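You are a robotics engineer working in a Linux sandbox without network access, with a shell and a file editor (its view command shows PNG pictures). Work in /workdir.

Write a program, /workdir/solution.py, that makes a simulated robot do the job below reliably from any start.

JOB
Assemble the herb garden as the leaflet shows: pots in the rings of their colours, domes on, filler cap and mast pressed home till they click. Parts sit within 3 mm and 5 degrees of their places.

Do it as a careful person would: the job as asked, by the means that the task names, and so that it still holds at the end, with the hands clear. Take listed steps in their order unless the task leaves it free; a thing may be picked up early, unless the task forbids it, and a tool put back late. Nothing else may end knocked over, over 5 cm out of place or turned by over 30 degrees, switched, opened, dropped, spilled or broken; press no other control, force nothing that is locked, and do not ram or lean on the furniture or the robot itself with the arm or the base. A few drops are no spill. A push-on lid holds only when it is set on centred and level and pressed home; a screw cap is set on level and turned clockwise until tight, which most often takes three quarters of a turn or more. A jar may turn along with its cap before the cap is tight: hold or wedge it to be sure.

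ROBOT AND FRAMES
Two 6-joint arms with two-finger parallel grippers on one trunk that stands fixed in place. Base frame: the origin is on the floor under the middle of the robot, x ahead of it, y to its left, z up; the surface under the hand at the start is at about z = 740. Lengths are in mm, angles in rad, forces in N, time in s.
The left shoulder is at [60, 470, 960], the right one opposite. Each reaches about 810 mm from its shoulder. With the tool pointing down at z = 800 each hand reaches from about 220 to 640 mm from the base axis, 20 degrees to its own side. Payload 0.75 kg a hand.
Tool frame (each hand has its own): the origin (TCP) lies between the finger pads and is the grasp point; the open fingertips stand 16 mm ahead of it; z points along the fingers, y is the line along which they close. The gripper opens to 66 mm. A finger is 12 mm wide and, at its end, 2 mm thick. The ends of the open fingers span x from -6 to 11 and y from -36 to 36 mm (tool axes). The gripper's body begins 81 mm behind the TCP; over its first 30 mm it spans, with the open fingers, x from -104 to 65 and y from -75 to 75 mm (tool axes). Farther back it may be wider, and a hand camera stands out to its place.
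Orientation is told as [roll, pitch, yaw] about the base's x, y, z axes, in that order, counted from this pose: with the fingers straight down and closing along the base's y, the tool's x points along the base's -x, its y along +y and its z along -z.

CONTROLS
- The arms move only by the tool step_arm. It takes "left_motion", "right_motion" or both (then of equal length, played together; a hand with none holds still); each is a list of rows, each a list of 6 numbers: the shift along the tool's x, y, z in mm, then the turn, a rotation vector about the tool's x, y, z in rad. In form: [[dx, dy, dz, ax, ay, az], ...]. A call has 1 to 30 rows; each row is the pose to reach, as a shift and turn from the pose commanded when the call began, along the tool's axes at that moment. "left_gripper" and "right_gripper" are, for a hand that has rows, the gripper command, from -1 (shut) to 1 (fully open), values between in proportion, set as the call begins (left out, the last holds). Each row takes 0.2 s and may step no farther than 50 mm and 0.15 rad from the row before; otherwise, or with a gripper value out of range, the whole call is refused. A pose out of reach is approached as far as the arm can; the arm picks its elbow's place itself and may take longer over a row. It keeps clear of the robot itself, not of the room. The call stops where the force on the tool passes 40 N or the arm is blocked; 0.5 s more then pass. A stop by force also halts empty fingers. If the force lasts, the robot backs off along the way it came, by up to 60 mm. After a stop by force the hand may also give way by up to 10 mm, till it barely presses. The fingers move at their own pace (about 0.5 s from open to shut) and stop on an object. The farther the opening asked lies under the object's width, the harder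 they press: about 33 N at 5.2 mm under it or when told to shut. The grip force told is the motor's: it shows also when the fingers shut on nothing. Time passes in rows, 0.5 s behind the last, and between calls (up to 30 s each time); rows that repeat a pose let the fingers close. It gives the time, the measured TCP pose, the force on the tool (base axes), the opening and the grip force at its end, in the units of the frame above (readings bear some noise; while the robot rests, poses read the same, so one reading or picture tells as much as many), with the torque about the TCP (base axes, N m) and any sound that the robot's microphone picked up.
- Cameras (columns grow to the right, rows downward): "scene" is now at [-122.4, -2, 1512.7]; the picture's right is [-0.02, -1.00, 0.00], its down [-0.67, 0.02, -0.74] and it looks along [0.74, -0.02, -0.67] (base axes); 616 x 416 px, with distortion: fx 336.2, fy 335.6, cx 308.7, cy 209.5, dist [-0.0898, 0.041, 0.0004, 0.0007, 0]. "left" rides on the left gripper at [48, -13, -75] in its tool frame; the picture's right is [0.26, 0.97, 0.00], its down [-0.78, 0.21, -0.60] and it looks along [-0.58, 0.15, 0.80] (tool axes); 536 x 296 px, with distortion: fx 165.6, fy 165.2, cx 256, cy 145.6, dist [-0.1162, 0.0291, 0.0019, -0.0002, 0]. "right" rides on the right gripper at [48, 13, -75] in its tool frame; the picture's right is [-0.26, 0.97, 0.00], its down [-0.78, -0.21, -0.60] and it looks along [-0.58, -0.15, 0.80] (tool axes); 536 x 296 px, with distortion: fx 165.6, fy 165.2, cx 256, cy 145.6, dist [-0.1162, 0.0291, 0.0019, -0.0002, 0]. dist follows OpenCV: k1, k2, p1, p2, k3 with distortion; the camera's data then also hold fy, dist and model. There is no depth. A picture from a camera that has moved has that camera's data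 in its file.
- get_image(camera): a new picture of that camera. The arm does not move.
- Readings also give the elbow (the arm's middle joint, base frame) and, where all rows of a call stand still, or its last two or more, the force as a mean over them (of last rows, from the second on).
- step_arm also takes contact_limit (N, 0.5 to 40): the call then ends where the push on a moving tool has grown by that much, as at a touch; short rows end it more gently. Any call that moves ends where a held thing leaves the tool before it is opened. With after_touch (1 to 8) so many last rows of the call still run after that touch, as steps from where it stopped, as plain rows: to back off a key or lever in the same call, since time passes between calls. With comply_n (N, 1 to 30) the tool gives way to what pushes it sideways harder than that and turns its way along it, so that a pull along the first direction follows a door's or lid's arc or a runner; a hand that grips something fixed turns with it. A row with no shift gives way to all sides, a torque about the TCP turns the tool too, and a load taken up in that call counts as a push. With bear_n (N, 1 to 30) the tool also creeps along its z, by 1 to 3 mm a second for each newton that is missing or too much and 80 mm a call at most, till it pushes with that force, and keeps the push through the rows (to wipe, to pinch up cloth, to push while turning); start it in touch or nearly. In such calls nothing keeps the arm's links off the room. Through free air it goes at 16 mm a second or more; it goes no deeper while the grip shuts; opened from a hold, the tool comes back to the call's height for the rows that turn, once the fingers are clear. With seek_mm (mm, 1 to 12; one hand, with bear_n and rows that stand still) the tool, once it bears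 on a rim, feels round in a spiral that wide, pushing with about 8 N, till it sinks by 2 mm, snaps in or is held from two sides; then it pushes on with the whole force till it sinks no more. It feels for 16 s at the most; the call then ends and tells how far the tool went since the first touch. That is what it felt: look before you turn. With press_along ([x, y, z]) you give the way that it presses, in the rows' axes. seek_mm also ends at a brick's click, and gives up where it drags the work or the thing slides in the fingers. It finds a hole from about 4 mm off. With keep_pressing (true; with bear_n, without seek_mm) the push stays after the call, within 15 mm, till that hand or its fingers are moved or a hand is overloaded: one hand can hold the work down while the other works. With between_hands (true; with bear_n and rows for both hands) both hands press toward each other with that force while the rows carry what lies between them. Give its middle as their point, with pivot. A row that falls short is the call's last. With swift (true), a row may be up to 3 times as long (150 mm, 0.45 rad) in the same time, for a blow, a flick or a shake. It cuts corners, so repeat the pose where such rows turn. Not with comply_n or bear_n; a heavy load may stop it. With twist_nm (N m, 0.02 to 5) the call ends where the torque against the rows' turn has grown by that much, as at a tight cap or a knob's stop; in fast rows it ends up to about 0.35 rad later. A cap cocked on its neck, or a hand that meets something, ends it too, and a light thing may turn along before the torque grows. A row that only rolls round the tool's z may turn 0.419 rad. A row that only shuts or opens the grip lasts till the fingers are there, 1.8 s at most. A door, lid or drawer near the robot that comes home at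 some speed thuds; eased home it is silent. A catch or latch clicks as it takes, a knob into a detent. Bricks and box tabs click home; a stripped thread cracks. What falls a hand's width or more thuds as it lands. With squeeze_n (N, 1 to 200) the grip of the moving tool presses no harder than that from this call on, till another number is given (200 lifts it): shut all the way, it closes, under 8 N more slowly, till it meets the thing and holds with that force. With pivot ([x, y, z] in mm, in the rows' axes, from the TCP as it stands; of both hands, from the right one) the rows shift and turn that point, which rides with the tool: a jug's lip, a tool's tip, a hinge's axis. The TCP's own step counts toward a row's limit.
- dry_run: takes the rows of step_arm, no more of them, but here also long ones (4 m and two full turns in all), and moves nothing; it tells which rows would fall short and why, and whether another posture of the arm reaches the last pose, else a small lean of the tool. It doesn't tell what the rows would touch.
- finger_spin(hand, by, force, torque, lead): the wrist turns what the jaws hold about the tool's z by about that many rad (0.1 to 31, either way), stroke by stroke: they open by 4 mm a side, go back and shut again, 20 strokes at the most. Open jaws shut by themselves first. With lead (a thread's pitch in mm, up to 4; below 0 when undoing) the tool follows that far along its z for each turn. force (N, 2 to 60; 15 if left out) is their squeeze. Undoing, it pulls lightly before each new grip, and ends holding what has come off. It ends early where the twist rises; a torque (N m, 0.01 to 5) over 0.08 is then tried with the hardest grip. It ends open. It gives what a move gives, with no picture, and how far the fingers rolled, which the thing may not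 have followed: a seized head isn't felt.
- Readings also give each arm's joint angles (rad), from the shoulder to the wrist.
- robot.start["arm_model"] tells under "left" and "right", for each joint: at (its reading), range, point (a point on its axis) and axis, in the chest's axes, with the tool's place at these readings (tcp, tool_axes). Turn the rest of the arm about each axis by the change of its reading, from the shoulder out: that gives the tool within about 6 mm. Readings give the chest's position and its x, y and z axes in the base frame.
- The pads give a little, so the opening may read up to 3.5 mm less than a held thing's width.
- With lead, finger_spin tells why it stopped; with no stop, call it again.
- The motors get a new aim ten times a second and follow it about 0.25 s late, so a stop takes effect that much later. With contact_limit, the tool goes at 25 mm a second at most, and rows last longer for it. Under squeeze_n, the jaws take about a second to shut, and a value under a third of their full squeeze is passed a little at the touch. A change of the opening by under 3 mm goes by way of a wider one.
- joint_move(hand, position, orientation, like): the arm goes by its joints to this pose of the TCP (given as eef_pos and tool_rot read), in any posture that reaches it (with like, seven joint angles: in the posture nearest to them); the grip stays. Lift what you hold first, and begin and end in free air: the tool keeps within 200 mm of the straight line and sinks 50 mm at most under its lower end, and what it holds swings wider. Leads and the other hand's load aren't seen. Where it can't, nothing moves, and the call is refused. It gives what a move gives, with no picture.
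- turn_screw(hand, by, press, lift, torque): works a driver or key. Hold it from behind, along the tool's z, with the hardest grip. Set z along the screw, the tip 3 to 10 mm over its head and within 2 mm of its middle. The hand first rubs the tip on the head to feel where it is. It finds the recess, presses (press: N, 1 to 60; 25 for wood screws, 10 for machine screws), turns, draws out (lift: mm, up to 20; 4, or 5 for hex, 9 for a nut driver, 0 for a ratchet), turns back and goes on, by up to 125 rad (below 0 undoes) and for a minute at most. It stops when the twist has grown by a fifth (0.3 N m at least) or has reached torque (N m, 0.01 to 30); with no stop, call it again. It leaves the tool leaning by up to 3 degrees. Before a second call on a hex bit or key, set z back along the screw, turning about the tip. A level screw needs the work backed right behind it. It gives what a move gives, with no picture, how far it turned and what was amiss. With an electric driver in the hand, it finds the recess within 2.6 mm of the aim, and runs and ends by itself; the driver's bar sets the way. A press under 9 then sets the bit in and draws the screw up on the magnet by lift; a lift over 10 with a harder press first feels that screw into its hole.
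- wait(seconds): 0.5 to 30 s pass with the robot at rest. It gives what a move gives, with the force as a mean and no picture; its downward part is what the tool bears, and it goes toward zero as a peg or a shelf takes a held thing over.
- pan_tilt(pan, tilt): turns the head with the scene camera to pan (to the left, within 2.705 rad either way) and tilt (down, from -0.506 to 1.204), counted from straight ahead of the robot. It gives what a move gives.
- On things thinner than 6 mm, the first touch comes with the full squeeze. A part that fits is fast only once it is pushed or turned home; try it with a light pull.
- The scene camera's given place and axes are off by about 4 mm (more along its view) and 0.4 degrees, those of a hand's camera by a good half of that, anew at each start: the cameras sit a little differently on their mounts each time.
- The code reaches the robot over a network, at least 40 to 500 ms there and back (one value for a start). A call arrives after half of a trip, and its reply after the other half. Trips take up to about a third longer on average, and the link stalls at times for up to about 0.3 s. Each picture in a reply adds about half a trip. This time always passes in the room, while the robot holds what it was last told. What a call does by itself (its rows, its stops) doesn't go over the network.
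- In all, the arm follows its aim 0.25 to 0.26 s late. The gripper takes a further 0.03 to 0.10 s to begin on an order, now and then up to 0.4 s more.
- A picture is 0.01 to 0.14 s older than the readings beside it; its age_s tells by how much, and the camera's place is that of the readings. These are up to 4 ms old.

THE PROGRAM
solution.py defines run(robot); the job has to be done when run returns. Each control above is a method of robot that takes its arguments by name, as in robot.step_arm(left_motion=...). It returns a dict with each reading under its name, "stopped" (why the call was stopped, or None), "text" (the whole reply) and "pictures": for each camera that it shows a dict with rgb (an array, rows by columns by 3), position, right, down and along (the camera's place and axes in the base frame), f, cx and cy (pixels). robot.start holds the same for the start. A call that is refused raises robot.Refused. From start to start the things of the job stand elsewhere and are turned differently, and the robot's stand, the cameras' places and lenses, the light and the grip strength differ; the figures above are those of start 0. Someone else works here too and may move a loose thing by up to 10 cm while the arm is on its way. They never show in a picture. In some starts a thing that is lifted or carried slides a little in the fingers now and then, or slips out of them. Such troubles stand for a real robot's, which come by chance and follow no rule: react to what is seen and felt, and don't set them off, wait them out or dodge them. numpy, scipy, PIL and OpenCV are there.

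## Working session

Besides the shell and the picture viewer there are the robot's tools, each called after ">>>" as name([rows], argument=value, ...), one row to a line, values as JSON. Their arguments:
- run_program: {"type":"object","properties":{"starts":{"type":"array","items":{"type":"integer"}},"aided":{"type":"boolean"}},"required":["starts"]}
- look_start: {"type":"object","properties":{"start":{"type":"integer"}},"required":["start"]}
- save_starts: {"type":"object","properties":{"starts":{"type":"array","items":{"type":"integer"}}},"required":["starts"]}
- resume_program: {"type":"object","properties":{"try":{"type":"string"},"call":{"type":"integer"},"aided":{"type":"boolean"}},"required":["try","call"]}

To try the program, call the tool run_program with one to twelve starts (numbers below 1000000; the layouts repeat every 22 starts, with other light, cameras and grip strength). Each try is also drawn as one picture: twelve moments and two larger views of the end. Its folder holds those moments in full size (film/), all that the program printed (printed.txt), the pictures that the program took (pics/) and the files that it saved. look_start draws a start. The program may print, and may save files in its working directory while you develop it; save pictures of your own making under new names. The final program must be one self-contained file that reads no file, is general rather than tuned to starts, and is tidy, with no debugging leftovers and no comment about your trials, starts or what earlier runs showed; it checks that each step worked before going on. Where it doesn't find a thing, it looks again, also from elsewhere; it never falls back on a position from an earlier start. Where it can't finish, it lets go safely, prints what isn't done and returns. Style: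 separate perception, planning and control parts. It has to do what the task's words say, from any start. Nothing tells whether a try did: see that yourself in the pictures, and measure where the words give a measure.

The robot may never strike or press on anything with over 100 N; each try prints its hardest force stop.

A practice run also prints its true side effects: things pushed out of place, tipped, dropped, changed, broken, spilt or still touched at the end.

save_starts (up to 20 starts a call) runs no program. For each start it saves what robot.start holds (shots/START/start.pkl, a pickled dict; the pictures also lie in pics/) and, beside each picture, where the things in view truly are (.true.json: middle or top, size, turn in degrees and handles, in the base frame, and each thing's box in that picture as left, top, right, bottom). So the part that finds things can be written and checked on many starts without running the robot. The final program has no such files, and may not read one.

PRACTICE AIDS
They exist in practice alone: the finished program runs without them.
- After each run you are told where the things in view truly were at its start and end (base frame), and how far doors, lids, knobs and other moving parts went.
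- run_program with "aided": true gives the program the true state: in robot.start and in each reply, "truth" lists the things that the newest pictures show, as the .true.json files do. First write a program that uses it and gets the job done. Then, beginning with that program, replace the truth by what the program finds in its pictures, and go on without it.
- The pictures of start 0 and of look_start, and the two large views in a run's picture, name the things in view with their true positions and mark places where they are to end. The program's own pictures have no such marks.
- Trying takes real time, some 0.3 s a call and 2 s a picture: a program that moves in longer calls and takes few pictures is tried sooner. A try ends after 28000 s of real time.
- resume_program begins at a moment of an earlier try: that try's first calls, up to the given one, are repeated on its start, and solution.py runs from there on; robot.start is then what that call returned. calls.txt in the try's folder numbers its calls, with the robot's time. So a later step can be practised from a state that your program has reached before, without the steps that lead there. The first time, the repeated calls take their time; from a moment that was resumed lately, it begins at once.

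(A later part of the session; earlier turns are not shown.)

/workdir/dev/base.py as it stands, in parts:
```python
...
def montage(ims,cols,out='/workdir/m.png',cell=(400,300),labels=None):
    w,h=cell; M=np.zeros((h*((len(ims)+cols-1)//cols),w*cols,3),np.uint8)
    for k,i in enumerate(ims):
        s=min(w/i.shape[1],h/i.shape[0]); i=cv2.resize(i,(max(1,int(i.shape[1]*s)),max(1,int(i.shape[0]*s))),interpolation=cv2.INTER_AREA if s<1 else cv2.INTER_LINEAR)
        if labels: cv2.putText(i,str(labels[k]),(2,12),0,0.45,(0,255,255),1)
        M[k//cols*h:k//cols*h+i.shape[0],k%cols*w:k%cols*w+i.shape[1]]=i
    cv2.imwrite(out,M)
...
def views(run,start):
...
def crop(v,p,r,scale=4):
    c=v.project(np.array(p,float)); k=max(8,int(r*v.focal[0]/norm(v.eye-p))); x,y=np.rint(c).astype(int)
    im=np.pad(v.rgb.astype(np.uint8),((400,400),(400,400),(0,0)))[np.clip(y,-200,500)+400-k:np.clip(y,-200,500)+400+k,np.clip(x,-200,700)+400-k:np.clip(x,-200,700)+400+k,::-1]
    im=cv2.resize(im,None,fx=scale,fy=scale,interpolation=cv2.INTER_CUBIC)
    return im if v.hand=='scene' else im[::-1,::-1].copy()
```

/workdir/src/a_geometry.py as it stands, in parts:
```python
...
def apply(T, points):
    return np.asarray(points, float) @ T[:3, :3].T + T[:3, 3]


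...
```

>>> run_program(starts=[10,13,5], aided=true)

```text
start 10: the program ran to its end; ended at 890 s after 421 calls; force stops 0; side effects: none; picture: runs/013_start10/film.png
truly, at the start (base frame, mm): herb trough middle [590.0, -9.0, 776.0], turned -100.0 degrees; float gauge middle [354.0, -183.0, 781.0], turned -127.0 degrees; pot deck middle [477.0, 318.0, 755.0], turned -89.0 degrees; basil pot middle [406.0, -414.0, 777.0], turned -70.0 degrees; seedling dome middle [547.0, -450.0, 761.0], turned -116.0 degrees; thyme pot middle [552.0, -273.0, 777.0], turned -72.0 degrees; seedling dome middle [635.0, -325.0, 761.0], turned -98.0 degrees; sage pot middle [462.0, -327.0, 777.0], turned -96.0 degrees; seedling dome middle [730.0, -373.0, 761.0], turned -95.0 degrees; grow lamp middle [645.0, 340.0, 755.0], turned -88.0 degrees; filler cap middle [527.0, -360.0, 748.0], turned -91.0 degrees; lamp mast middle [663.0, -224.0, 863.0], turned -110.0 degrees; mast holder middle [663.0, -224.0, 760.0], turned -110.0 degrees
truly, at the end (base frame, mm): herb trough middle [382.0, -1.0, 776.0], turned -102.0 degrees; float gauge middle [370.0, -105.0, 791.0], turned -132.0 degrees; pot deck middle [364.0, 3.0, 817.0], turned -103.0 degrees; basil pot middle [399.0, 90.0, 799.0], turned -70.0 degrees; seedling dome middle [400.0, 89.0, 834.0], turned -131.0 degrees; thyme pot middle [384.0, 25.0, 799.0], turned -27.0 degrees; seedling dome middle [385.0, 26.0, 834.0], turned -51.0 degrees; sage pot middle [370.0, -39.0, 799.0], turned -58.0 degrees; seedling dome middle [371.0, -39.0, 834.0], turned -32.0 degrees; grow lamp middle [411.0, -7.0, 980.0], turned -102.0 degrees; filler cap middle [314.0, -93.0, 817.0], turned -43.0 degrees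; lamp mast middle [449.0, -16.0, 877.0], turned -12.0 degrees
.24 0.11] F [4.6, 4.3, -0.7] trough 0.91/158 | mast 0.88/127 TRUE [-0.44 -0.08 53.  ] tilt 0
  v175 off [ 0.21  0.83 46.91] rot [ 0.13  0.   -0.18] F [-2.2, -1.0, -1.3] trough 0.89/152 | mast 0.86/129 TRUE [-0.24 -1.05 49.  ] tilt 1
  v176 off [-0.27  0.17  1.59] rot [0.64 0.03 0.01] F [0.5, 0.0, 1.7] trough 0.89/148 | mast 0.81/114 TRUE [-1.01 -2.24  3.  ] tilt 1
  v177 off [ 1.44  0.58 -0.68] rot [ 0.3  -0.37  0.15] F [-0.8, -0.9, -5.9] trough 0.88/148 | mast 0.81/114 TRUE [-1.01 -2.24  2.  ] tilt 1
  v178 off [ 5.44  2.47 -8.4 ] rot [-0.37 -0.8  -0.07] F [1.6, -0.8, -3.6] trough 0.88/151 | mast 0.82/111 TRUE [ 0.95 -1.82 -6.  ] tilt 1
  v179 off [  5.87   3.31 -10.25] rot [-0.75 -1.1  -0.02] F [0.5, -0.5, -3.5] trough 0.89/151 | mast 0.83/111 TRUE [-0.03 -2.03 -7.  ] tilt 1
trough 0.78/84 | mast 0.68/86
TRUE [ 0.74 -0.85 -7.  ] tilt 0
== lamp: call 390, t=0
  v186 close_in lamp [ 1.78  0.39  1.01 -0.18 -0.22  0.08] lean 50 lamp 0.60/121 | lamp 0.64/174 | lamp 0.62/129 | lamp 0.64/134
  v187 holds lamp opening 23.2 tilt 0.7 lamp 0.61/108
  v188 holds lamp opening 23.2 tilt 0.4 lamp 0.65/119
  v189 off [-1.27 -1.06 43.28] rot [-0.08  0.93  0.01] F [-2.4, 5.2, -2.6] trough 0.87/90 | mast 0.51/71 | lamp 0.57/114 TRUE [-0.93 -1.57 42.  ] tilt 1
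  v190 off [ 0.02 -1.72 42.98] rot [-0.18  1.    0.18] F [-2.4, 5.2, -2.6] trough 0.78/50 | mast 0.59/88 | lamp 0.75/157 TRUE [ 0.05 -1.36 42.  ] tilt 1
  v191 off [ 1.68 -1.53 33.7 ] rot [ 0.25  0.28 -0.01] F [0.5, -0.4, 0.0] trough 1.00/34 | mast 0.65/85 | lamp 0.75/151 TRUE [ 0.05 -1.36 32.  ] tilt 1
  v192 off [ 0.51 -0.53 27.48] rot [-0.05  0.38 -0.09] F [1.0, -5.9, -0.7] trough 0.94/29 | mast 0.66/84 | lamp 0.71/142 TRUE [-1.35  0.38 26.  ] tilt 1
   [413 step_arm] ['heard: snap']
  v193 off [ 2.23 -1.43 -0.77] rot [-0.3   0.11 -0.11] F [2.3, -3.8, 3.2] trough 1.00/22 | mast 0.76/74 | lamp 0.64/108 TRUE [-0.16 -0.39 -2.  ] tilt 1
trough 0.00/0 | mast 0.00/0 | lamp 0.74/162
TRUE [ -0.16  -0.39 -10.  ] tilt 2
{'float': 'TRUE [ 0.22 -1.61  0.  ] tilt 0', 'deck': 'TRUE [-0.17  0.06  0.  ] tilt 0', 'cap': 'TRUE [ 0.13 -0.89  0.  ] tilt 0', 'green pot': 'TRUE [-0.55  2.21 -6.5 ] tilt 0', 'yellow pot': 'TRUE [ 0.15  1.05 -6.5 ] tilt 0', 'purple pot': 'TRUE [-0.34  0.66 -6.5 ] tilt 0', 'green dome': 'TRUE [ 0.22  3.39 -1.5 ] tilt 0', 'yellow dome': 'TRUE [-1.03  1.82 -1.5 ] tilt 0', 'purple dome': 'TRUE [-0.54  1.64 -1.5 ] tilt 0', 'mast': 'TRUE [ 0.74 -0.85 -8.  ] tilt 0', 'lamp': 'TRUE [ -0.16  -0.39 -10.  ] tilt 2'}

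start 13: the program ran to its end; ended at 116 s after 39 calls; force stops 0; side effects: hg float is still touched; picture: runs/013_start13/film.png
truly, at the start (base frame, mm): herb trough middle [507.0, -27.0, 776.0], turned -120.0 degrees; float gauge middle [454.0, -234.0, 781.0], turned -95.0 degrees; pot deck middle [443.0, 314.0, 755.0], turned -83.0 degrees; basil pot middle [346.0, -282.0, 777.0], turned -124.0 degrees; seedling dome middle [448.0, -476.0, 761.0], turned -103.0 degrees; thyme pot middle [528.0, -243.0, 777.0], turned -100.0 degrees; seedling dome middle [714.0, -361.0, 761.0], turned -110.0 degrees; sage pot middle [442.0, -306.0, 777.0], turned -59.0 degrees; seedling dome middle [551.0, -428.0, 761.0], turned -122.0 degrees; grow lamp middle [628.0, 347.0, 755.0], turned -72.0 degrees; filler cap middle [457.0, -390.0, 748.0], turned -83.0 degrees; lamp mast middle [628.0, -261.0, 863.0], turned -95.0 degrees; mast holder middle [628.0, -261.0, 760.0], turned -95.0 degrees
truly, at the end (base frame, mm): herb trough middle [507.0, -27.0, 776.0], turned -120.0 degrees; float gauge middle [455.0, -234.0, 827.0], turned -94.0 degrees; pot deck middle [443.0, 314.0, 755.0], turned -83.0 degrees; basil pot middle [346.0, -282.0, 777.0], turned -124.0 degrees; seedling dome middle [448.0, -476.0, 761.0], turned -103.0 degrees; thyme pot middle [528.0, -243.0, 777.0], turned -100.0 degrees; seedling dome middle [714.0, -361.0, 761.0], turned -110.0 degrees; sage pot middle [442.0, -306.0, 777.0], turned -59.0 degrees; seedling dome middle [551.0, -428.0, 761.0], turned -122.0 degrees; grow lamp middle [628.0, 347.0, 755.0], turned -72.0 degrees; filler cap middle [457.0, -390.0, 748.0], turned -83.0 degrees; lamp mast middle [628.0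, -261.0, 863.0], turned -95.0 degrees; mast holder middle [628.0, -261.0, 760.0], turned -95.0 degrees; leaflet middle [834.0, -78.0, 873.0], turned -93.0 degrees
cal [array([ 0.42, -0.41,  0.58, -1.54,  0.54,  1.86]), array([ 0.66,  0.14, -0.4 , -0.68,  0.44, -2.07])] trough 0.78/344 | trough 0.89/345 | trough 0.75/281 | trough 0.89/324 | trough 0.89/356 | trough 0.91/314 | trough 0.84/367 | trough 0.84/310 | trough 0.95/358 | trough 0.91/288
== float: call 27, t=0
  v15 close_in float [-1.3  -1.4  -2.96 -0.45  0.36 -0.19] lean 19 float 0.92/133 | float 0.95/137 | float 0.97/139 | float 0.94/136
  v16 holds float opening 8.7 tilt 1.0 float 0.98/120
Traceback (most recent call last):
  File "solution.py", line 1521, in run
    try: explore(robot)
         ~~~~~~~^^^^^^^
  File "solution.py", line 1544, in explore
    else: job.take(name); job.fit_in(job.arms[PARTS[name].hand])
                          ~~~~~~~~~~^^^^^^^^^^^^^^^^^^^^^^^^^^^^
  File "solution.py", line 1378, in fit_in
    fitting = self.carry_over(arm)
  File "solution.py", line 1364, in carry_over
    self.travel(arm, lifted(seat, part.entry + HOVER) @ inv(arm.held))
    ~~~~~~~~~~~^^^^^^^^^^^^^^^^^^^^^^^^^^^^^^^^^^^^^^^^^^^^^^^^^^^^^^^
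  File "solution.py", line 1291, in travel
    raise Setback(f"no clear way for the {arm.side} arm")
<run_path>.Setback: no clear way for the right arm

start 5: the program ran to its end; ended at 214 s after 84 calls; force stops 0; side effects: none; picture: runs/013_start5/film.png
truly, at the start (base frame, mm): herb trough middle [530.0, -39.0, 776.0], turned -80.0 degrees; float gauge middle [360.0, -109.0, 781.0], turned -99.0 degrees; pot deck middle [492.0, 305.0, 755.0], turned -99.0 degrees; basil pot middle [348.0, -302.0, 777.0], turned -55.0 degrees; seedling dome middle [474.0, -476.0, 761.0], turned -77.0 degrees; thyme pot middle [544.0, -243.0, 777.0], turned -75.0 degrees; seedling dome middle [611.0, -352.0, 761.0], turned -78.0 degrees; sage pot middle [339.0, -210.0, 777.0], turned -106.0 degrees; seedling dome middle [640.0, -457.0, 761.0], turned -75.0 degrees; grow lamp middle [711.0, 262.0, 755.0], turned -111.0 degrees; filler cap middle [454.0, -379.0, 748.0], turned -55.0 degrees; lamp mast middle [648.0, -251.0, 863.0], turned -95.0 degrees; mast holder middle [648.0, -251.0, 760.0], turned -95.0 degrees
truly, at the end (base frame, mm): herb trough middle [371.0, 10.0, 776.0], turned -90.0 degrees; float gauge middle [383.0, -94.0, 791.0], turned -120.0 degrees; pot deck middle [433.0, 322.0, 755.0], turned -100.0 degrees; basil pot middle [348.0, -302.0, 777.0], turned -55.0 degrees; seedling dome middle [474.0, -476.0, 761.0], turned -77.0 degrees; thyme pot middle [544.0, -243.0, 777.0], turned -75.0 degrees; seedling dome middle [611.0, -352.0, 761.0], turned -78.0 degrees; sage pot middle [339.0, -210.0, 777.0], turned -106.0 degrees; seedling dome middle [640.0, -457.0, 761.0], turned -75.0 degrees; grow lamp middle [711.0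, 262.0, 755.0], turned -111.0 degrees; filler cap middle [454.0, -379.0, 748.0], turned -55.0 degrees; lamp mast middle [648.0, -251.0, 863.0], turned -95.0 degrees
cal [array([-0.09, -0.15,  0.17,  0.4 , -2.11,  4.84]), array([ 0.33, -0.64,  0.41, -0.06, -2.08,  4.66])] trough 0.84/346 | trough 0.77/287 | trough 0.65/268 | trough 0.83/327 | trough 0.88/365 | trough 0.90/428 | trough 0.70/277 | trough 0.88/308 | trough 0.84/351 | trough 0.90/365
== float: call 27, t=0
  v15 close_in float [-0.15  0.97  0.5  -0.2   0.01 -0.1 ] lean 20 float 0.88/128 | float 0.92/133 | float 0.96/138 | float 0.97/138
  v16 holds float opening 8.4 tilt 0.7 float 0.98/123
  v17 off [ 2.39 -4.56 31.61] rot [-0.49  0.51  0.09] F [-4.4, -2.5, 0.4] trough 0.86/118 | float 0.90/113 TRUE [ 2.59 -5.92 32.  ] tilt 1
  v18 off [ 0.27  5.08 23.92] rot [ 0.25 -0.41  0.2 ] F [1.2, 1.3, 1.4] trough 0.84/121 | float 0.86/108 TRUE [ 1.02  2.48 24.  ] tilt 2
  v19 off [ 2.44  0.52 14.53] rot [-0.18  0.25  0.33] F [1.4, 1.6, 1.6] trough 0.82/103 | float 0.85/106 TRUE [ 3.11 -2.97 15.  ] tilt 1
  v20 off [ 0.72 -0.   14.99] rot [ 0.02 -0.29 -0.26] F [4.5, 1.0, -2.0] trough 0.80/103 | float 0.88/110 TRUE [ 1.14 -2.62 15.  ] tilt 2
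  v21 off [-1.01  2.64 -0.89] rot [ 0.59 -1.01  0.41] F [1.4, 0.0, 1.8] trough 0.79/102 | float 0.81/101 TRUE [ 0.33 -1.46  1.  ] tilt 2
trough 0.83/112 | float 0.81/117
TRUE [ 0.5  -0.48  0.  ] tilt 0
== drag: call 55, t=0
  v27 close_in trough [-0.14  0.64  0.11 -0.23  0.05  0.32] lean 15 trough 0.90/111 | trough 0.92/84 | trough 0.84/66
  v30 close_in trough [-0.65  0.26  1.28 -0.19  0.15  0.09] lean 15 trough 0.90/147 | trough 0.82/96 | trough 0.79/89
[359.24   6.8 ] -90.16779792824147
trough 0.85/148
None
== deck: call 80, t=0
Traceback (most recent call last):
  File "solution.py", line 1521, in run
    try: explore(robot)
         ~~~~~~~^^^^^^^
  File "solution.py", line 1544, in explore
    else: job.take(name); job.fit_in(job.arms[PARTS[name].hand])
          ~~~~~~~~^^^^^^
  File "solution.py", line 1340, in take
    lies = self.close_in(arm, name, grip, min(part.width + 24, 66))
  File "solution.py", line 1475, in new
    r = old(self, *a, **k); fn(self, r, *a, **k); return r
  File "solution.py", line 1326, in close_in
    raise Setback(f"the {name} is not where it was")
<run_path>.Setback: the deck is not where it was
```

```bash
cd /workdir && grep -v '^cal' runs/013_start10/printed.txt | cut -c1-190 | sed 's/  */ /g' | head -130
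```

```text
== float: call 27, t=0
 v15 close_in float [-0.76 -1.85 -0.04 -0.13 0.04 -0.07] lean 20 float 0.92/133 | float 0.94/137 | float 0.97/139 | float 0.95/138
 v16 holds float opening 8.3 tilt 1.2 float 0.95/115
 v17 off [-4.43 1.59 32.98] rot [-0.09 0.34 -0.76] F [-4.0, -3.1, 0.3] trough 0.83/191 | float 0.93/113 TRUE [-3.67 1.11 33. ] tilt 1
 v18 off [ 0.53 0.9 18.45] rot [-0.24 0.21 -0.09] F [7.9, 4.8, -1.6] trough 0.80/182 | float 0.86/104 TRUE [ 0.62 -0.16 18. ] tilt 1
 v19 off [ 0.86 -8.73 18.68] rot [-0.46 0.11 -0.12] F [6.2, 4.2, -0.7] trough 0.79/176 | float 0.83/101 TRUE [ 0.62 -0.16 17. ] tilt 1
 v20 off [ 1.04 10.1 14.71] rot [ 0.43 -0.03 -0.02] F [-7.2, -5.3, 1.0] trough 0.73/159 | float 0.87/95 TRUE [ 2.01 9.22 15. ] tilt 2
 v21 off [ 2.2 -9.18 16.89] rot [-0.42 0.35 0.03] F [7.4, 3.6, -1.5] trough 0.81/180 | float 0.91/98 TRUE [ 1.61 0.01 15. ] tilt 1
 v22 off [-3.96 12.71 11.5 ] rot [ 1.06 -1.86 0.1 ] F [-6.1, -3.4, 9.0] trough 0.64/133 | float 0.80/99 TRUE [-3.61 12.29 12. ] tilt 0
 v23 off [ 0.23 -1.27 21.72] rot [-0.38 0.43 -0.15] F [7.5, 5.6, -2.3] trough 0.79/175 | float 0.78/96 TRUE [-0.36 -0.33 22. ] tilt 2
 v24 off [-0.97 -0.33 17.78] rot [-0.26 0.76 -0.14] F [6.1, 3.7, -0.2] trough 0.78/173 | float 0.85/105 TRUE [-1.52 0.48 18. ] tilt 1
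 v25 off [ 0.34 -8.38 1.19] rot [-0.48 -0.14 -0.01] F [1.8, -0.2, 6.0] trough 0.70/162 | float 0.86/79 TRUE [0.27 1.81 0. ] tilt 0
trough 0.84/189 | float 0.88/105
TRUE [-0.71 1.64 0. ] tilt 0
== drag: call 62, t=0
 v31 close_in trough [-1.51 -0.66 -0.68 0.24 -0.16 0.1 ] lean 16 trough 0.91/171 | trough 0.71/126 | trough 0.65/106
 v35 close_in trough [ 0.82 -0.03 -1.26 -0.16 0.15 -0.05] lean 15 trough 0.96/160 | trough 0.95/146 | trough 0.94/126 | trough 0.85/119
[360.78 -0.59] -102.30189971212577
trough 0.91/170
None
== deck: call 89, t=0
 v41 close_in deck [-1.39 -0.08 -0.29 0.04 0.35 0.17] lean 5 deck 0.94/294 | deck 0.94/259 | deck 0.91/228
 v42 holds deck opening 11.2 tilt 0.3 deck 0.86/148
 v43 holds deck opening 11.2 tilt 1.4 deck 0.85/147
 v44 off [ 1.51 0.01 49.87] rot [-0.3 0.49 -0.05] F [-2.4, 5.9, -2.5] trough 0.96/127 | deck 0.73/286 TRUE [ 1.02 -0.71 49. ] tilt 0
 v45 off [ 2.45 -0.72 50.61] rot [-0.15 0.11 -0.58] F [-2.4, 5.9, -2.5] trough 0.92/235 | deck 0.82/223 TRUE [ 1.02 -0.71 49. ] tilt 0
 v46 off [-0.94 -3.34 38.31] rot [ 0.01 0.45 -0.04] F [0.3, -0.7, -0.6] trough 0.90/215 | deck 0.82/219 TRUE [-2.69 -2.52 36. ] tilt 0
 v47 off [ 0.38 -0.66 33.03] rot [0.13 0.59 0.07] F [-3.5, 3.9, -1.0] trough 0.89/226 | deck 0.83/226 TRUE [-1.15 -0.15 31. ] tilt 0
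 v48 off [1.04 0.87 1.49] rot [-0.05 0.77 -0.07] F [-0.1, -1.2, 2.4] trough 0.82/334 | deck 0.82/154 TRUE [0.81 0.27 0. ] tilt 0
trough 0.96/180 | deck 0.95/204
TRUE [0.81 0.27 0. ] tilt 0
== cap: call 117, t=0
 v54 close_in cap [ 1.12 -0.32 -0.19 -0.2 -0.27 -0.04] lean 5 cap 0.90/86 | cap 0.93/89 | cap 0.92/88
 v55 holds cap opening 33.8 tilt 0.8 cap 0.94/66
 v56 off [-5.03 2.2 32.79] rot [-1.46 1.31 0.18] F [-1.6, -3.8, 1.4] trough 0.90/213 | deck 0.77/210 | cap 0.86/60 TRUE [-4.41 1.22 33. ] tilt 0
 v57 off [ 0.94 0.6 20.58] rot [-0.13 0.08 -0.06] F [3.0, 4.1, -2.5] trough 0.90/210 | deck 0.84/216 | cap 0.86/60 TRUE [ 1.88 0.51 21. ] tilt 2
 v58 off [-0.32 0.64 16.78] rot [ 0.11 -0.19 -0.08] F [0.5, 0.8, 1.4] trough 0.88/203 | deck 0.77/209 | cap 0.87/61 TRUE [ 0.9 0.3 17. ] tilt 2
 v59 off [-0.3 -0.41 0.86] rot [-0.03 0.09 -0.1 ] F [0.0, -0.5, 3.3] trough 0.90/198 | deck 0.79/228 | cap 0.89/62 TRUE [ 0.13 -0.89 1. ] tilt 2
 [135 step_arm] ['heard: snap']
 v60 off [ 0.43 -0.7 -0.1 ] rot [-0.67 0.49 -0.18] F [0.3, 0.9, -5.0] trough 0.89/195 | deck 0.84/243 | cap 0.84/59 TRUE [ 0.13 -0.89 0. ] tilt 1
trough 0.90/247 | deck 0.83/279 | cap 0.95/92
TRUE [ 0.13 -0.89 0. ] tilt 0
== green pot: call 142, t=0
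 v67 close_in green pot [ 1.76 0.13 0.51 -0.08 -0.24 -0.21] lean 35 green pot 0.73/106 | green pot 0.66/99 | green pot 0.71/107 | green pot 0.72/110
 v68 holds green pot opening 53.3 tilt 0.3 green pot 0.68/82
 v69 off [-3.52 -1.41 58.22] rot [ 0.09 0.15 -0.03] F [-2.9, -5.8, -0.8] trough 1.00/97 | deck 0.99/77 | green pot 0.59/67 TRUE [-1.88 -1.14 51.5 ] tilt 0
 v70 off [ 1.03 -0.88 46.2 ] rot [-0.1 0.05 0.03] F [2.2, 3.2, 0.4] trough 0.99/104 | deck 0.94/93 | green pot 0.56/64 TRUE [ 2.03 -0.31 40.5 ] tilt 0
 v71 off [ 0.35 0.51 43.86] rot [-0.13 0.09 0.01] F [-3.0, -5.2, -0.6] trough 0.98/99 | deck 0.94/93 | green pot 0.58/66 TRUE [ 1.83 0.67 37.5 ] tilt 0
 v72 off [-0.67 1.71 0.31] rot [ 0.84 -0.28 0.37] F [0.3, 0.2, 3.8] trough 0.95/79 | deck 0.80/60 | green pot 0.77/55 TRUE [ 0.43 2.42 -5.5 ] tilt 1
trough 0.97/138 | deck 0.88/83 | green pot 0.70/74
TRUE [ 0.64 1.44 -6.5 ] tilt 0
== yellow pot: call 167, t=0
 v78 close_in yellow pot [ 0.22 -1.05 -1.06 0.2 -0.01 -0.23] lean 14 yellow pot 0.62/77 | yellow pot 0.85/110 | yellow pot 0.82/107
 v79 holds yellow pot opening 53.9 tilt 2.2 yellow pot 0.78/85
 v80 off [-2.83 -0.74 58.83] rot [-0.08 0.33 -0.01] F [-4.8, -5.8, -0.5] trough 0.94/126 | deck 0.95/114 | yellow pot 0.68/75 TRUE [-2.57 -0.55 53.5 ] tilt 1
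 v81 off [ 1.25 -0.64 45.84] rot [-0.19 0.08 0.02] F [3.7, 7.7, -0.6] trough 0.94/120 | deck 0.90/92 | yellow pot 0.76/84 TRUE [ 1.55 -0.7 40.5 ] tilt 1
 v82 off [ 0.46 0.5 42.5 ] rot [ 0.14 -0.12 -0.01] F [1.5, 1.6, 0.4] trough 0.94/120 | deck 0.90/90 | yellow pot 0.75/83 TRUE [ 1.34 0.28 36.5 ] tilt 2
 v83 off [-0.42 1.63 0.32] rot [ 0.78 -0.6 -0.04] F [-0.3, -1.4, 6.7] trough 0.94/130 | deck 0.81/69 | yellow pot 0.73/55 TRUE [ 1.13 1.26 -5.5 ] tilt 2
trough 0.96/185 | deck 0.90/117 | yellow pot 0.90/95
TRUE [ 1.13 1.26 -6.5 ] tilt 0
== purple pot: call 190, t=0
 v89 close_in purple pot [ 0.44 -0.63 0. -0.28 -0.48 -0.09] lean 4 purple pot 0.70/92 | purple pot 0.93/105 | purple pot 0.90/103
 v90 holds purple pot opening 53.0 tilt 1.4 purple pot 0.94/87
 v91 off [-4.53 2.71 60.04] rot [ 0.12 -0.17 0.16] F [-2.6, -2.9, -0.2] trough 1.00/150 | deck 0.88/96 | purple pot 0.82/76 TRUE [-3.69 2. 54.5 ] tilt 1
 v92 off [ 0.54 0.05 50.05] rot [ 0.2 -0.12 -0.1 ] F [3.9, 5.9, -1.7] trough 1.00/159 | deck 0.83/81 | purple pot 0.80/74 TRUE [ 0.85 -0.11 44.5 ] tilt 1
 v93 off [-0.81 0.09 45.9 ] rot [ 0.32 -0.07 0.12] F [-1.7, -1.1, 0.3] trough 1.00/164 | deck 0.82/81 | purple pot 0.80/74 TRUE [-0.13 -0.32 40.5 ] tilt 1
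 v94 off [-0.15 1.04 -0.12] rot [ 0.07 -0.15 -0.06] F [0.0, 0.2, 6.6] trough 0.94/190 | deck 0.94/82 | purple pot 0.85/64 TRUE [ 0.64 0.87 -5.5 ] tilt 1
trough 0.96/234 | deck 0.80/104 | purple pot 0.84/92
TRUE [ 0.85 -0.11 -6.5 ] tilt 0
== green dome: call 213, t=0
 v101 close_in green dome [-0.53 0.5 -0.79 0.15 -0.02 -0.22] lean 35 green dome 0.81/54 | green dome 0.90/60 | green dome 0.83/55 | green dome 0.86/57
 v102 holds green dome opening 45.7 tilt 0.7 green dome 0.94/62
 v103 off [-4.19 -0.23 46.92] rot [ 0.21 -0.41 -0.03] F [-4.1, -5.4, -0.7] trough 1.00/96 | deck 0.88/36 | green pot 0.79/81 | green dome 0.83/55 TRUE [-4.67 2.36 46.5 ] tilt 1
 v104 off [-1.71 2.36 38.58] rot [ 0.42 -0.62 -0.1 ] F [0.7, 1.5, 1.2] trough 1.00/101 | deck 0.86/37 | green pot 0.77/79 | green dome 0.88/58 TRUE [-2.15 4.94 37.5 ] tilt 1
 v105 off [ 0.43 1.09 30.36] rot [ 0.25 -0.24 -0.13] F [1.2, 0.4, 1.4] trough 0.99/107 | deck 0.86/44 | green pot 0.77/72 | green dome 0.89/59 TRUE [ 0.22 3.39 29.5 ] tilt 1
 v106 off [-1.64 2.44 6.84] rot [ 1.25 -0.37 -0.23] F [0.1, -0.6, 6.3] trough 0.95/104 | deck 0.79/38 | green pot 0.68/54 | green dome 0.92/61 TRUE [-2.15 4.94 6.5 ] tilt 1
 v107 off [ 1.9 0.49 32.29] rot [-0.13 0.2 -0.14] F [0.2, -0.8, -3.2] trough 0.99/108 | deck 0.85/44 | green pot 0.81/75 | green dome 0.89/59 TRUE [ 1.41 2.62 31.5 ] tilt 1
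 v108 off [-0.81 1.23 31.65] rot [ 0.34 -0.14 -0.17] F [-3.7, -5.8, -0.7] trough 0.99/103 | deck 0.88/45 | green pot 0.81/77 | green dome 0.89/59 TRUE [-0.96 4.16 31.5 ] tilt 1
 v109 off [ 1.06 -1.46 27.19] rot [-0.02 0.3 0.25] F [-1.2, -2.3, 0.7] trough 0.97/107 | deck 0.84/42 | green pot 0.80/70 | green dome 0.86/57 TRUE [ 0.64 1.44 26.5 ] tilt 1
 v110 off [ 1.88 0.37 26.63] rot [-0.23 0.04 -0.1 ] F [-2.2, -5.7, 0.1] trough 0.98/110 | deck 0.87/45 | green pot 0.78/69 | green dome 0.83/55 TRUE [ 1.41 2.62 26.5 ] tilt 1
 v111 off [-3.07 1.75 6.54] rot [ 1.24 -0.32 -0.11] F [-0.2, 0.1, 6.5] trough 0.98/105 | deck 0.80/39 | green pot 0.76/61 | green dome 0.86/57 TRUE [-3.13 4.73 6.5 ] tilt 1
 v112 off [-0.08 0.97 32.87] rot [ 0.12 0.21 -0.21] F [-0.1, 1.4, -1.8] trough 0.99/105 | deck 0.85/43 | green pot 0.80/76 | green dome 0.89/59 TRUE [-0.75 3.19 32.5 ] tilt 1
 v113 off [ 0.03 1.59 28.69] rot [ 0.46 -0.2 -0.36] F [-1.0, -1.5, 0.9] trough 0.99/104 | deck 0.83/42 | green pot 0.76/70 | green dome 0.92/61 TRUE [ 0.02 4.37 28.5 ] tilt 1
 v114 off [ 0.19 0.32 27.39] rot [ 0.02 -0. 0.07] F [-4.0, -5.9, -0.1] trough 0.98/106 | deck 0.86/45 | green pot 0.81/73 | green dome 0.85/56 TRUE [-0.55 2.21 27.5 ] tilt 1
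 v115 off [-3.05 1.43 6.5 ] rot [ 1.45 -0.46 0.21] F [-0.4, -0.6, 6.4] trough 0.99/105 | deck 0.81/39 | green pot 0.73/58 | green dome 0.89/59 TRUE [-2.92 3.75 6.5 ] tilt 2
 v116 off [ 0.09 0.82 34.84] rot [ 0.15 0.13 -0.12] F [-0.6, -1.2, -3.3] trough 0.99/106 | deck 0.84/40 | green pot 0.79/77 | green dome 0.86/57 TRUE [ 0.22 3.39 34.5 ] tilt 1
 v117 off [-0.33 0.97 31.73] rot [ 0.57 0.03 -0.27] F [1.0, 1.2, 1.6] trough 0.98/102 | deck 0.83/42 | green pot 0.83/78 | green dome 0.89/59 TRUE [-0.75 3.19 31.5 ] tilt 1
 v118 off [-3.04 1.71 6.56] rot [ 1.42 -0.13 -0.23] F [-3.7, -5.8, 7.4] trough 0.97/104 | deck 0.84/41 | green pot 0.71/56 | green dome 0.88/58 TRUE [-3.13 4.73 6.5 ] tilt 2
trough 0.99/118 | deck 0.85/40 | green pot 0.49/38 | green dome 0.84/56
TRUE [ 0.22 3.39 -1.5 ] tilt 0
== yellow dome: call 263, t=0
 v124 close_in yellow dome [ 0.59 -1.44 0.52 -0.11 -0.04 -0.17] lean 25 green dome 0.78/53 | green dome 0.72/47 | green dome 0.82/53
 v125 holds yellow dome opening 46.0 tilt 0.5 green dome 0.86/56
 v126 off [-1.92 -1.05 44.28] rot [-0.1 -0.24 0.04] F [-3.5, -4.5, 0.3] trough 0.94/134 | deck 0.92/80 | yellow pot 0.88/84 | green dome 0.82/53 TRUE [-1.8 0.63 43.5 ] tilt 1
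 v127 off [-0.45 2.33 36.52] rot [ 0.66 -0.11 -0.18] F [0.4, 0.2, 2.2] trough 0.94/130 | deck 0.93/82 | yellow pot 0.87/79 | green dome 0.85/55 TRUE [-0.47 3.99 35.5 ] tilt 0
 v128 off [-0.76 2.49 29.72] rot [ 0.75 0.03 -0.24] F [1.1, 0.1, 2.2] trough 0.93/129 | deck 0.90/70 | yellow pot 0.90/78 | green dome 0.88/57 TRUE [-0.47 3.99 29.5 ] tilt 0
 v129 off [ 1.19 0.78 26.33] rot [-0.24 0.01 -0.3 ] F [-3.8, -6.1, -0.3] trough 0.94/132 | deck 0.90/70 | yellow pot 0.87/71 | green dome 0.83/54 TRUE [ 0.92 2.24 25.5 ] tilt 1
 v130 off [-1.61 0.99 29.48] rot [ 0.43 -0.23 0.26] F [-0.4, -1.5, -2.0] trough 0.94/128 | deck 0.91/72 | yellow pot 0.89/77 | green dome 0.86/56 TRUE [-1.24 2.8 29.5 ] tilt 1
 v131 off [-3.6 1.48 6.18] rot [ 1.14 -0.4 -0.03] F [-0.4, 0.0, 7.4] trough 0.93/125 | deck 0.85/61 | yellow pot 0.88/69 | green dome 0.91/59 TRUE [-3.2 2.38 5.5 ] tilt 0
 v132 off [ 0.6 -0.84 33.73] rot [0.07 0.09 0.05] F [-0.1, 0.7, -2.7] trough 0.94/131 | deck 0.92/79 | yellow pot 0.91/78 | green dome 0.86/56 TRUE [ 0.15 1.05 33.5 ] tilt 1
 v133 off [-2.02 0.81 33.48] rot [ 0.7 -0.29 0.23] F [-1.2, -0.1, 0.9] trough 0.94/129 | deck 0.91/73 | yellow pot 0.89/79 | green dome 0.88/57 TRUE [-2.22 2.59 32.5 ] tilt 0
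 v134 off [ 0.54 0.61 26.8 ] rot [-0.2 0.05 -0.24] F [-2.7, -3.6, -0.2] trough 0.94/132 | deck 0.90/76 | yellow pot 0.87/72 | green dome 0.80/52 TRUE [ 0.92 2.24 26.5 ] tilt 1
 v135 off [-2.51 1.79 6.26] rot [ 1.16 -0.28 -0.25] F [0.3, 0.0, 7.5] trough 0.94/125 | deck 0.89/62 | yellow pot 0.79/62 | green dome 0.91/59 TRUE [-2.43 3.57 6.5 ] tilt 0
 v136 off [ 1.85 0.66 34.34] rot [-0.08 0.03 0.01] F [1.9, 0.8, -1.5] trough 0.93/129 | deck 0.91/76 | yellow pot 0.88/76 | green dome 0.86/56 TRUE [ 1.9 2.44 33.5 ] tilt 1
 v137 off [-0.7 1.54 32.17] rot [ 0.53 -0.07 -0.01] F [-0.3, -1.2, 1.0] trough 0.94/129 | deck 0.91/80 | yellow pot 0.89/78 | green dome 0.86/56 TRUE [-0.26 3.01 31.5 ] tilt 1
 v138 off [-0.65 1.66 30.3 ] rot [ 0.36 -0.15 -0.04] F [1.3, 0.4, 2.9] trough 0.93/128 | deck 0.91/77 | yellow pot 0.90/78 | green dome 0.88/57 TRUE [-0.26 3.01 29.5 ] tilt 1
 v139 off [ 0.17 0.68 26.8 ] rot [-0.05 0.15 -0.06] F [-1.0, -1.7, 1.3] trough 0.94/132 | deck 0.91/70 | yellow pot 0.89/75 | green dome 0.82/53 TRUE [-0.06 2.03 26.5 ] tilt 1
 v140 off [-3.04 1.72 6.3 ] rot [ 1.13 -0.23 0.08] F [-0.4, -0.6, 7.4] trough 0.94/123 | deck 0.85/58 | yellow pot 0.82/63 | green dome 0.91/59 TRUE [-3.41 3.36 6.5 ] tilt 0
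 v141 off [ 1.6 0.2 32.61] rot [ 0.2 -0.06 0.19] F [0.3, 0.4, -3.8] trough 0.93/131 | deck 0.90/71 | yellow pot 0.89/76 | green dome 0.85/55 TRUE [ 0.92 2.24 32.5 ] tilt 1
 v142 off [ 1.02 0.29 29.55] rot [0.06 0.14 0.14] F [-3.1, -4.0, 0.4] trough 0.94/132 | deck 0.92/79 | yellow pot 0.88/74 | green dome 0.82/53 TRUE [ 0.92 2.24 29.5 ] tilt 2
 v143 off [-2.51 3.5 6.55] rot [ 1.19 -0.26 -0.36] F [-0.6, -0.8, 7.6] trough 0.94/124 | deck 0.87/50 | yellow pot 0.86/67 | green dome 0.88/57 TRUE [-2.64 4.55 6.5 ] tilt 0
trough 0.96/184 | deck 0.88/90 | yellow pot 0.72/57 | green dome 0.58/39
TRUE [0.36 0.07 4.5 ] tilt 14
== purple dome: call 314, t=0
 v150 close_in purple dome [ 0.48 -0.09 -0.12 0.17 -0.27 -0.11] lean 35 green dome 0.81/54 | green dome 0.88/57 | green dome 0.92/59 | green dome 0.85/55
 v151 holds purple dome opening 45.5 tilt 0.5 green dome 0.74/48
 v152 off [-3.92 0.87 45.69] rot [ 0.14 -0.22 -0.22] F [-2.8, -2.4, 0.2] trough 0.94/142 | deck 0.93/49 | purple pot 0.80/82 | green dome 0.89/57 TRUE [-4.46 0.81 44.5 ] tilt 0
 v153 off [-2.1 2.19 36.05] rot [ 0.22 0.33 -0.36] F [1.9, 0.7, 1.7] trough 0.95/144 | deck 0.90/52 | purple pot 0.82/82 | green dome 0.81/52 TRUE [-1.73 2.41 35.5 ] tilt 0
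 v154 off [-0.22 1.33 29.14] rot [ 0.5 0.22 -0.34] F [0.8, 0.4, 2.3] trough 0.94/142 | deck 0.91/59 | purple pot 0.77/71 | green dome 0.83/53 TRUE [-0.54 1.64 28.5 ] tilt 0
 v155 off [-0.38 0.98 30.11] rot [0.28 0.22 0.06] F [-3.8, -3.5, 0.3] trough 0.95/143 | deck 0.89/56 | purple pot 0.77/72 | green dome 0.81/52 TRUE [-0.54 1.64 29.5 ] tilt 0
 v156 off [-2.92 1.89 6.4 ] rot [1.57 0.34 0.06] F [-0.9, -1.7, 9.6] trough 0.96/121 | deck 0.94/62 | purple pot 0.58/47 | green dome 0.92/59 TRUE [-2.92 3.18 5.5 ] tilt 0
 v157 off [-1.18 0.9 31.97] rot [-0.08 0.18 -0.32] F [-0.5, -1.2, -2.7] trough 0.94/142 | deck 0.90/57 | purple pot 0.78/75 | green dome 0.88/56 TRUE [-1.52 1.43 31.5 ] tilt 1
 v158 off [-1.04 -0.71 30.31] rot [ 0.33 0.14 -0.03] F [1.6, 0.8, 1.2] trough 0.95/143 | deck 0.91/54 | purple pot 0.81/76 | green dome 0.80/51 TRUE [-1.11 -0.52 29.5 ] tilt 1
 v159 off [-2.4 2.23 6.11] rot [1.36 0.04 0.09] F [-1.8, -2.4, 11.4] trough 0.95/118 | deck 0.97/63 | purple pot 0.67/53 | green dome 0.92/59 TRUE [-2.71 2.2 5.5 ] tilt 1
 v160 off [ 1.3 1.6 36.73] rot [ 0.03 0.07 -0.25] F [-0.4, 0.1, -3.6] trough 0.95/143 | deck 0.92/57 | purple pot 0.79/77 | green dome 0.91/58 TRUE [ 0.43 1.85 36.5 ] tilt 1
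 v161 off [-0.05 0.47 28.16] rot [0.43 0.23 0.14] F [1.3, 0.1, 1.9] trough 0.94/141 | deck 0.91/53 | purple pot 0.79/72 | green dome 0.75/48 TRUE [-1.31 0.45 27.5 ] tilt 0
 v162 off [-0.39 1.16 -0.28] rot [-0.11 -0.6 -0.18] F [0.2, -1.1, 3.6] trough 0.97/109 | deck 0.95/63 | purple pot 0.51/36 | green dome 0.98/63 TRUE [-0.54 1.64 -0.5 ] tilt 1
trough 0.96/221 | deck 0.66/79 | purple pot 0.57/46 | green dome 0.91/60
TRUE [-0.54 1.64 -1.5 ] tilt 0
== mast: call 353, t=0
```

View /workdir/runs/013_start10/film.png

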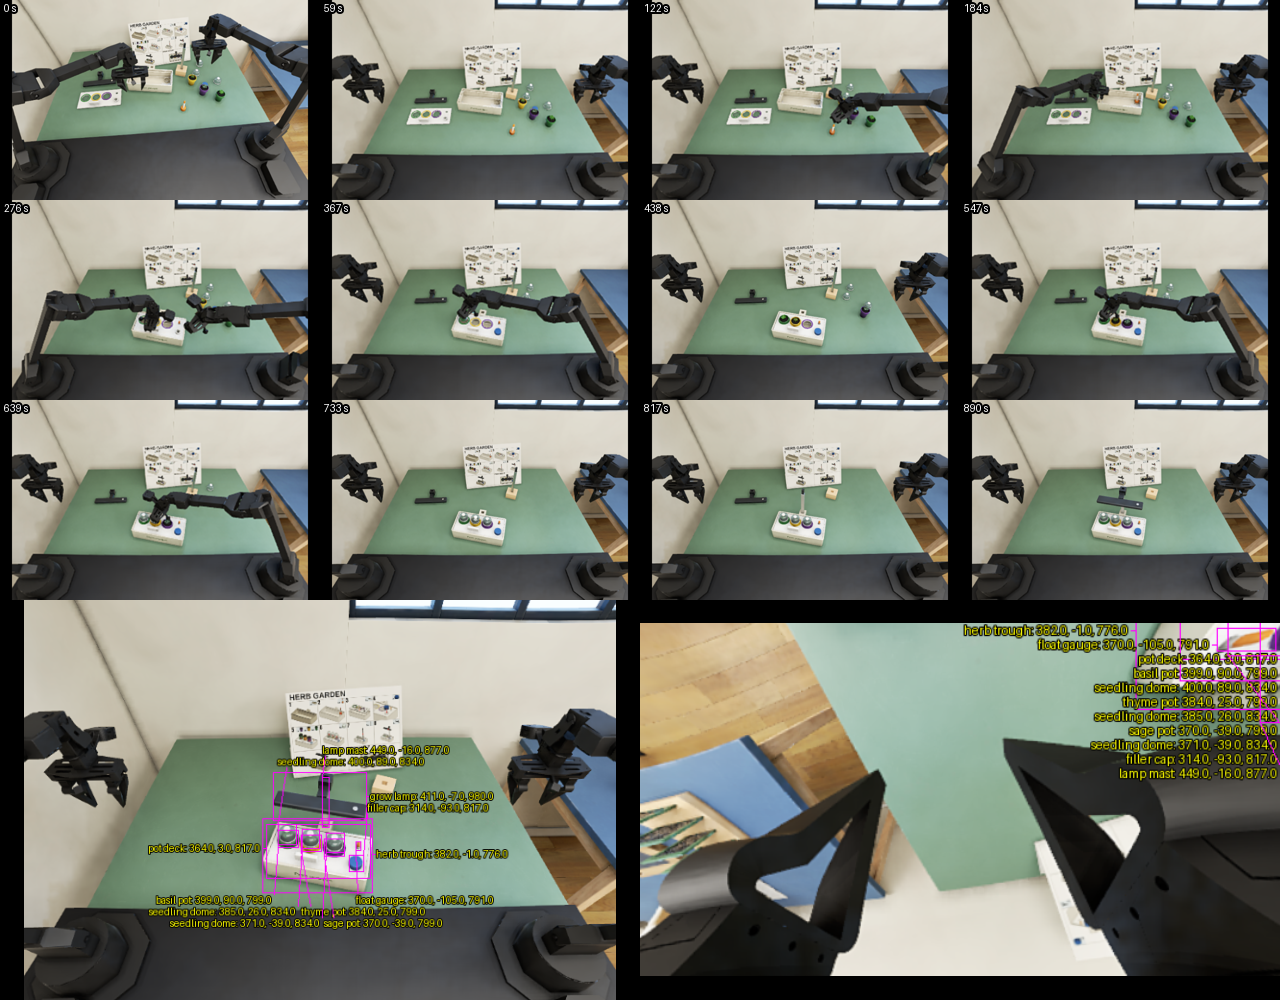

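```bash
cd /workdir
sed -n '/== mast/,/v177/p' runs/013_start10/printed.txt | cut -c1-190 | sed 's/  */ /g'; cd dev && cat > q9.py <<'E'
from base import *
V=views(13,10)
ims=[]; ks=[int(k) for k in sys.argv[1:]]
for k in ks:
    v=V[k]; ims.append(v.rgb.astype(np.uint8)[::-1,::-1,::-1].copy())
montage(ims,2,cell=(750,414),labels=ks)
E
python q9.py 19 47 77 128 175 192
```

```text
== mast: call 353, t=0
 v169 close_in mast [-1.61 0.33 -1.97 -0.09 0.3 -0.03] lean 45 mast 0.75/83 | mast 0.62/78 | mast 0.73/92 | mast 0.80/105
 v170 holds mast opening 14.9 tilt 0.8 mast 0.69/76
 v171 holds mast opening 14.9 tilt 0.1 mast 0.64/71
 v172 off [-3.79 7.41 61.08] rot [0.75 0.85 0.69] F [-3.1, -3.5, -1.7] trough 0.92/166 | mast 0.75/106 TRUE [-3.44 4.4 65. ] tilt 0
 v173 off [-3.83 6.84 61.06] rot [0.57 0.1 0.59] F [-3.1, -3.5, -1.7] trough 0.92/170 | mast 0.87/120 TRUE [-4.42 4.19 65. ] tilt 1
 v174 off [ 0.68 1.29 50.46] rot [0.2 0.24 0.11] F [4.6, 4.3, -0.7] trough 0.91/158 | mast 0.88/127 TRUE [-0.44 -0.08 53. ] tilt 0
 v175 off [ 0.21 0.83 46.91] rot [ 0.13 0. -0.18] F [-2.2, -1.0, -1.3] trough 0.89/152 | mast 0.86/129 TRUE [-0.24 -1.05 49. ] tilt 1
 v176 off [-0.27 0.17 1.59] rot [0.64 0.03 0.01] F [0.5, 0.0, 1.7] trough 0.89/148 | mast 0.81/114 TRUE [-1.01 -2.24 3. ] tilt 1
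 v177 off [ 1.44 0.58 -0.68] rot [ 0.3 -0.37 0.15] F [-0.8, -0.9, -5.9] trough 0.88/148 | mast 0.81/114 TRUE [-1.01 -2.24 2. ] tilt 1
```

View /workdir/m.png

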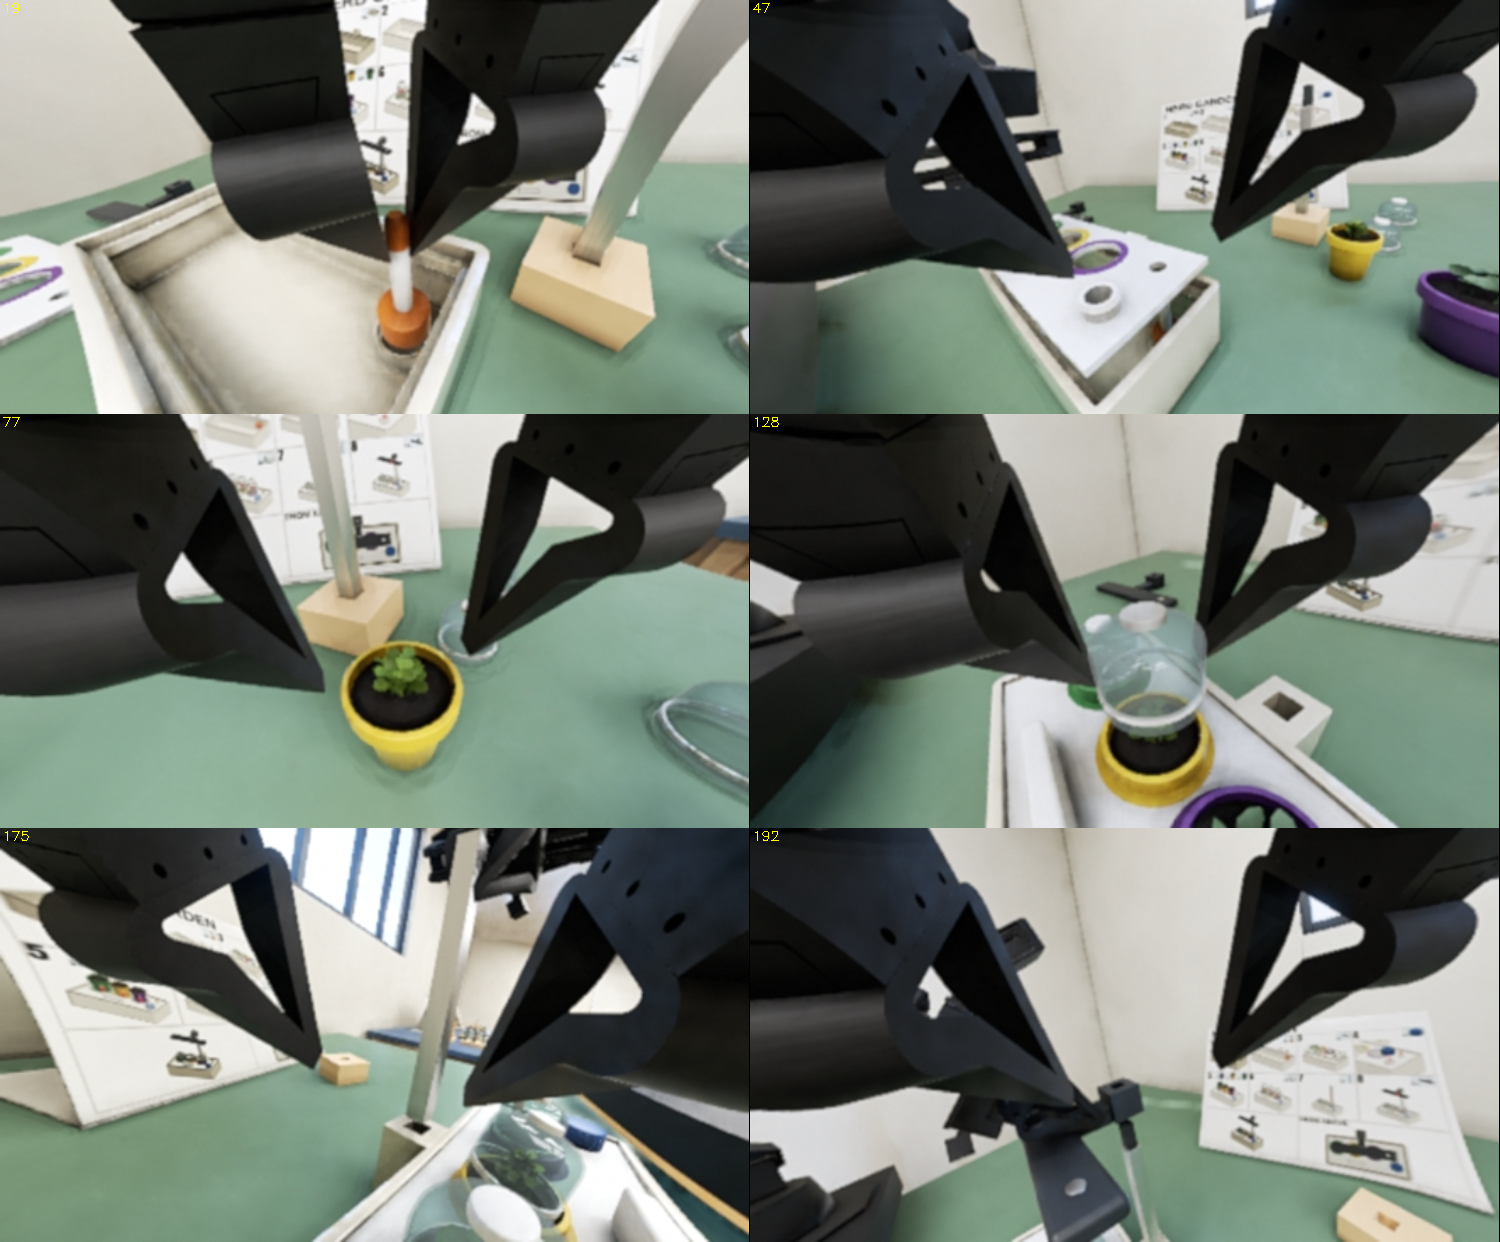

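```bash
cd /workdir/dev && cat > q9.py <<'E'
from base import *
V=views(13,10)
def F(k,n): return [f[1] for f in V[k].e['fits'] if f[0]==n][-1]
ims=[crop(V[77],apply(F(77,'yellow pot'),(0,0,35)),50),crop(V[47],V[47].W['yellow pot'][:3,3]+Z*35,60),crop(V[84],apply(F(84,'yellow pot'),(0,0,45)),45),crop(V[75],V[75].W['purple pot'][:3,3]+Z*35,55),
 crop(V[126],apply(F(126,'green dome'),(0,0,0)),55),crop(V[123],apply(F(123,'green dome'),(0,0,20)),38),crop(V[163],apply(F(163,'green dome'),(0,0,15)),45),crop(V[144],apply(F(144,'green dome'),(0,0,15)),45),
 crop(V[173],apply(F(173,'mast'),(0,0,-5)),35),crop(V[175],apply(F(175,'mast'),(0,0,0)),30),crop(V[190],apply(F(190,'mast'),(0,0,240)),50),crop(V[193],apply(F(193,'mast'),(0,0,215)),45)]
montage(ims,4,cell=(360,360))
E
python q9.py
```

```text
(no output)
```

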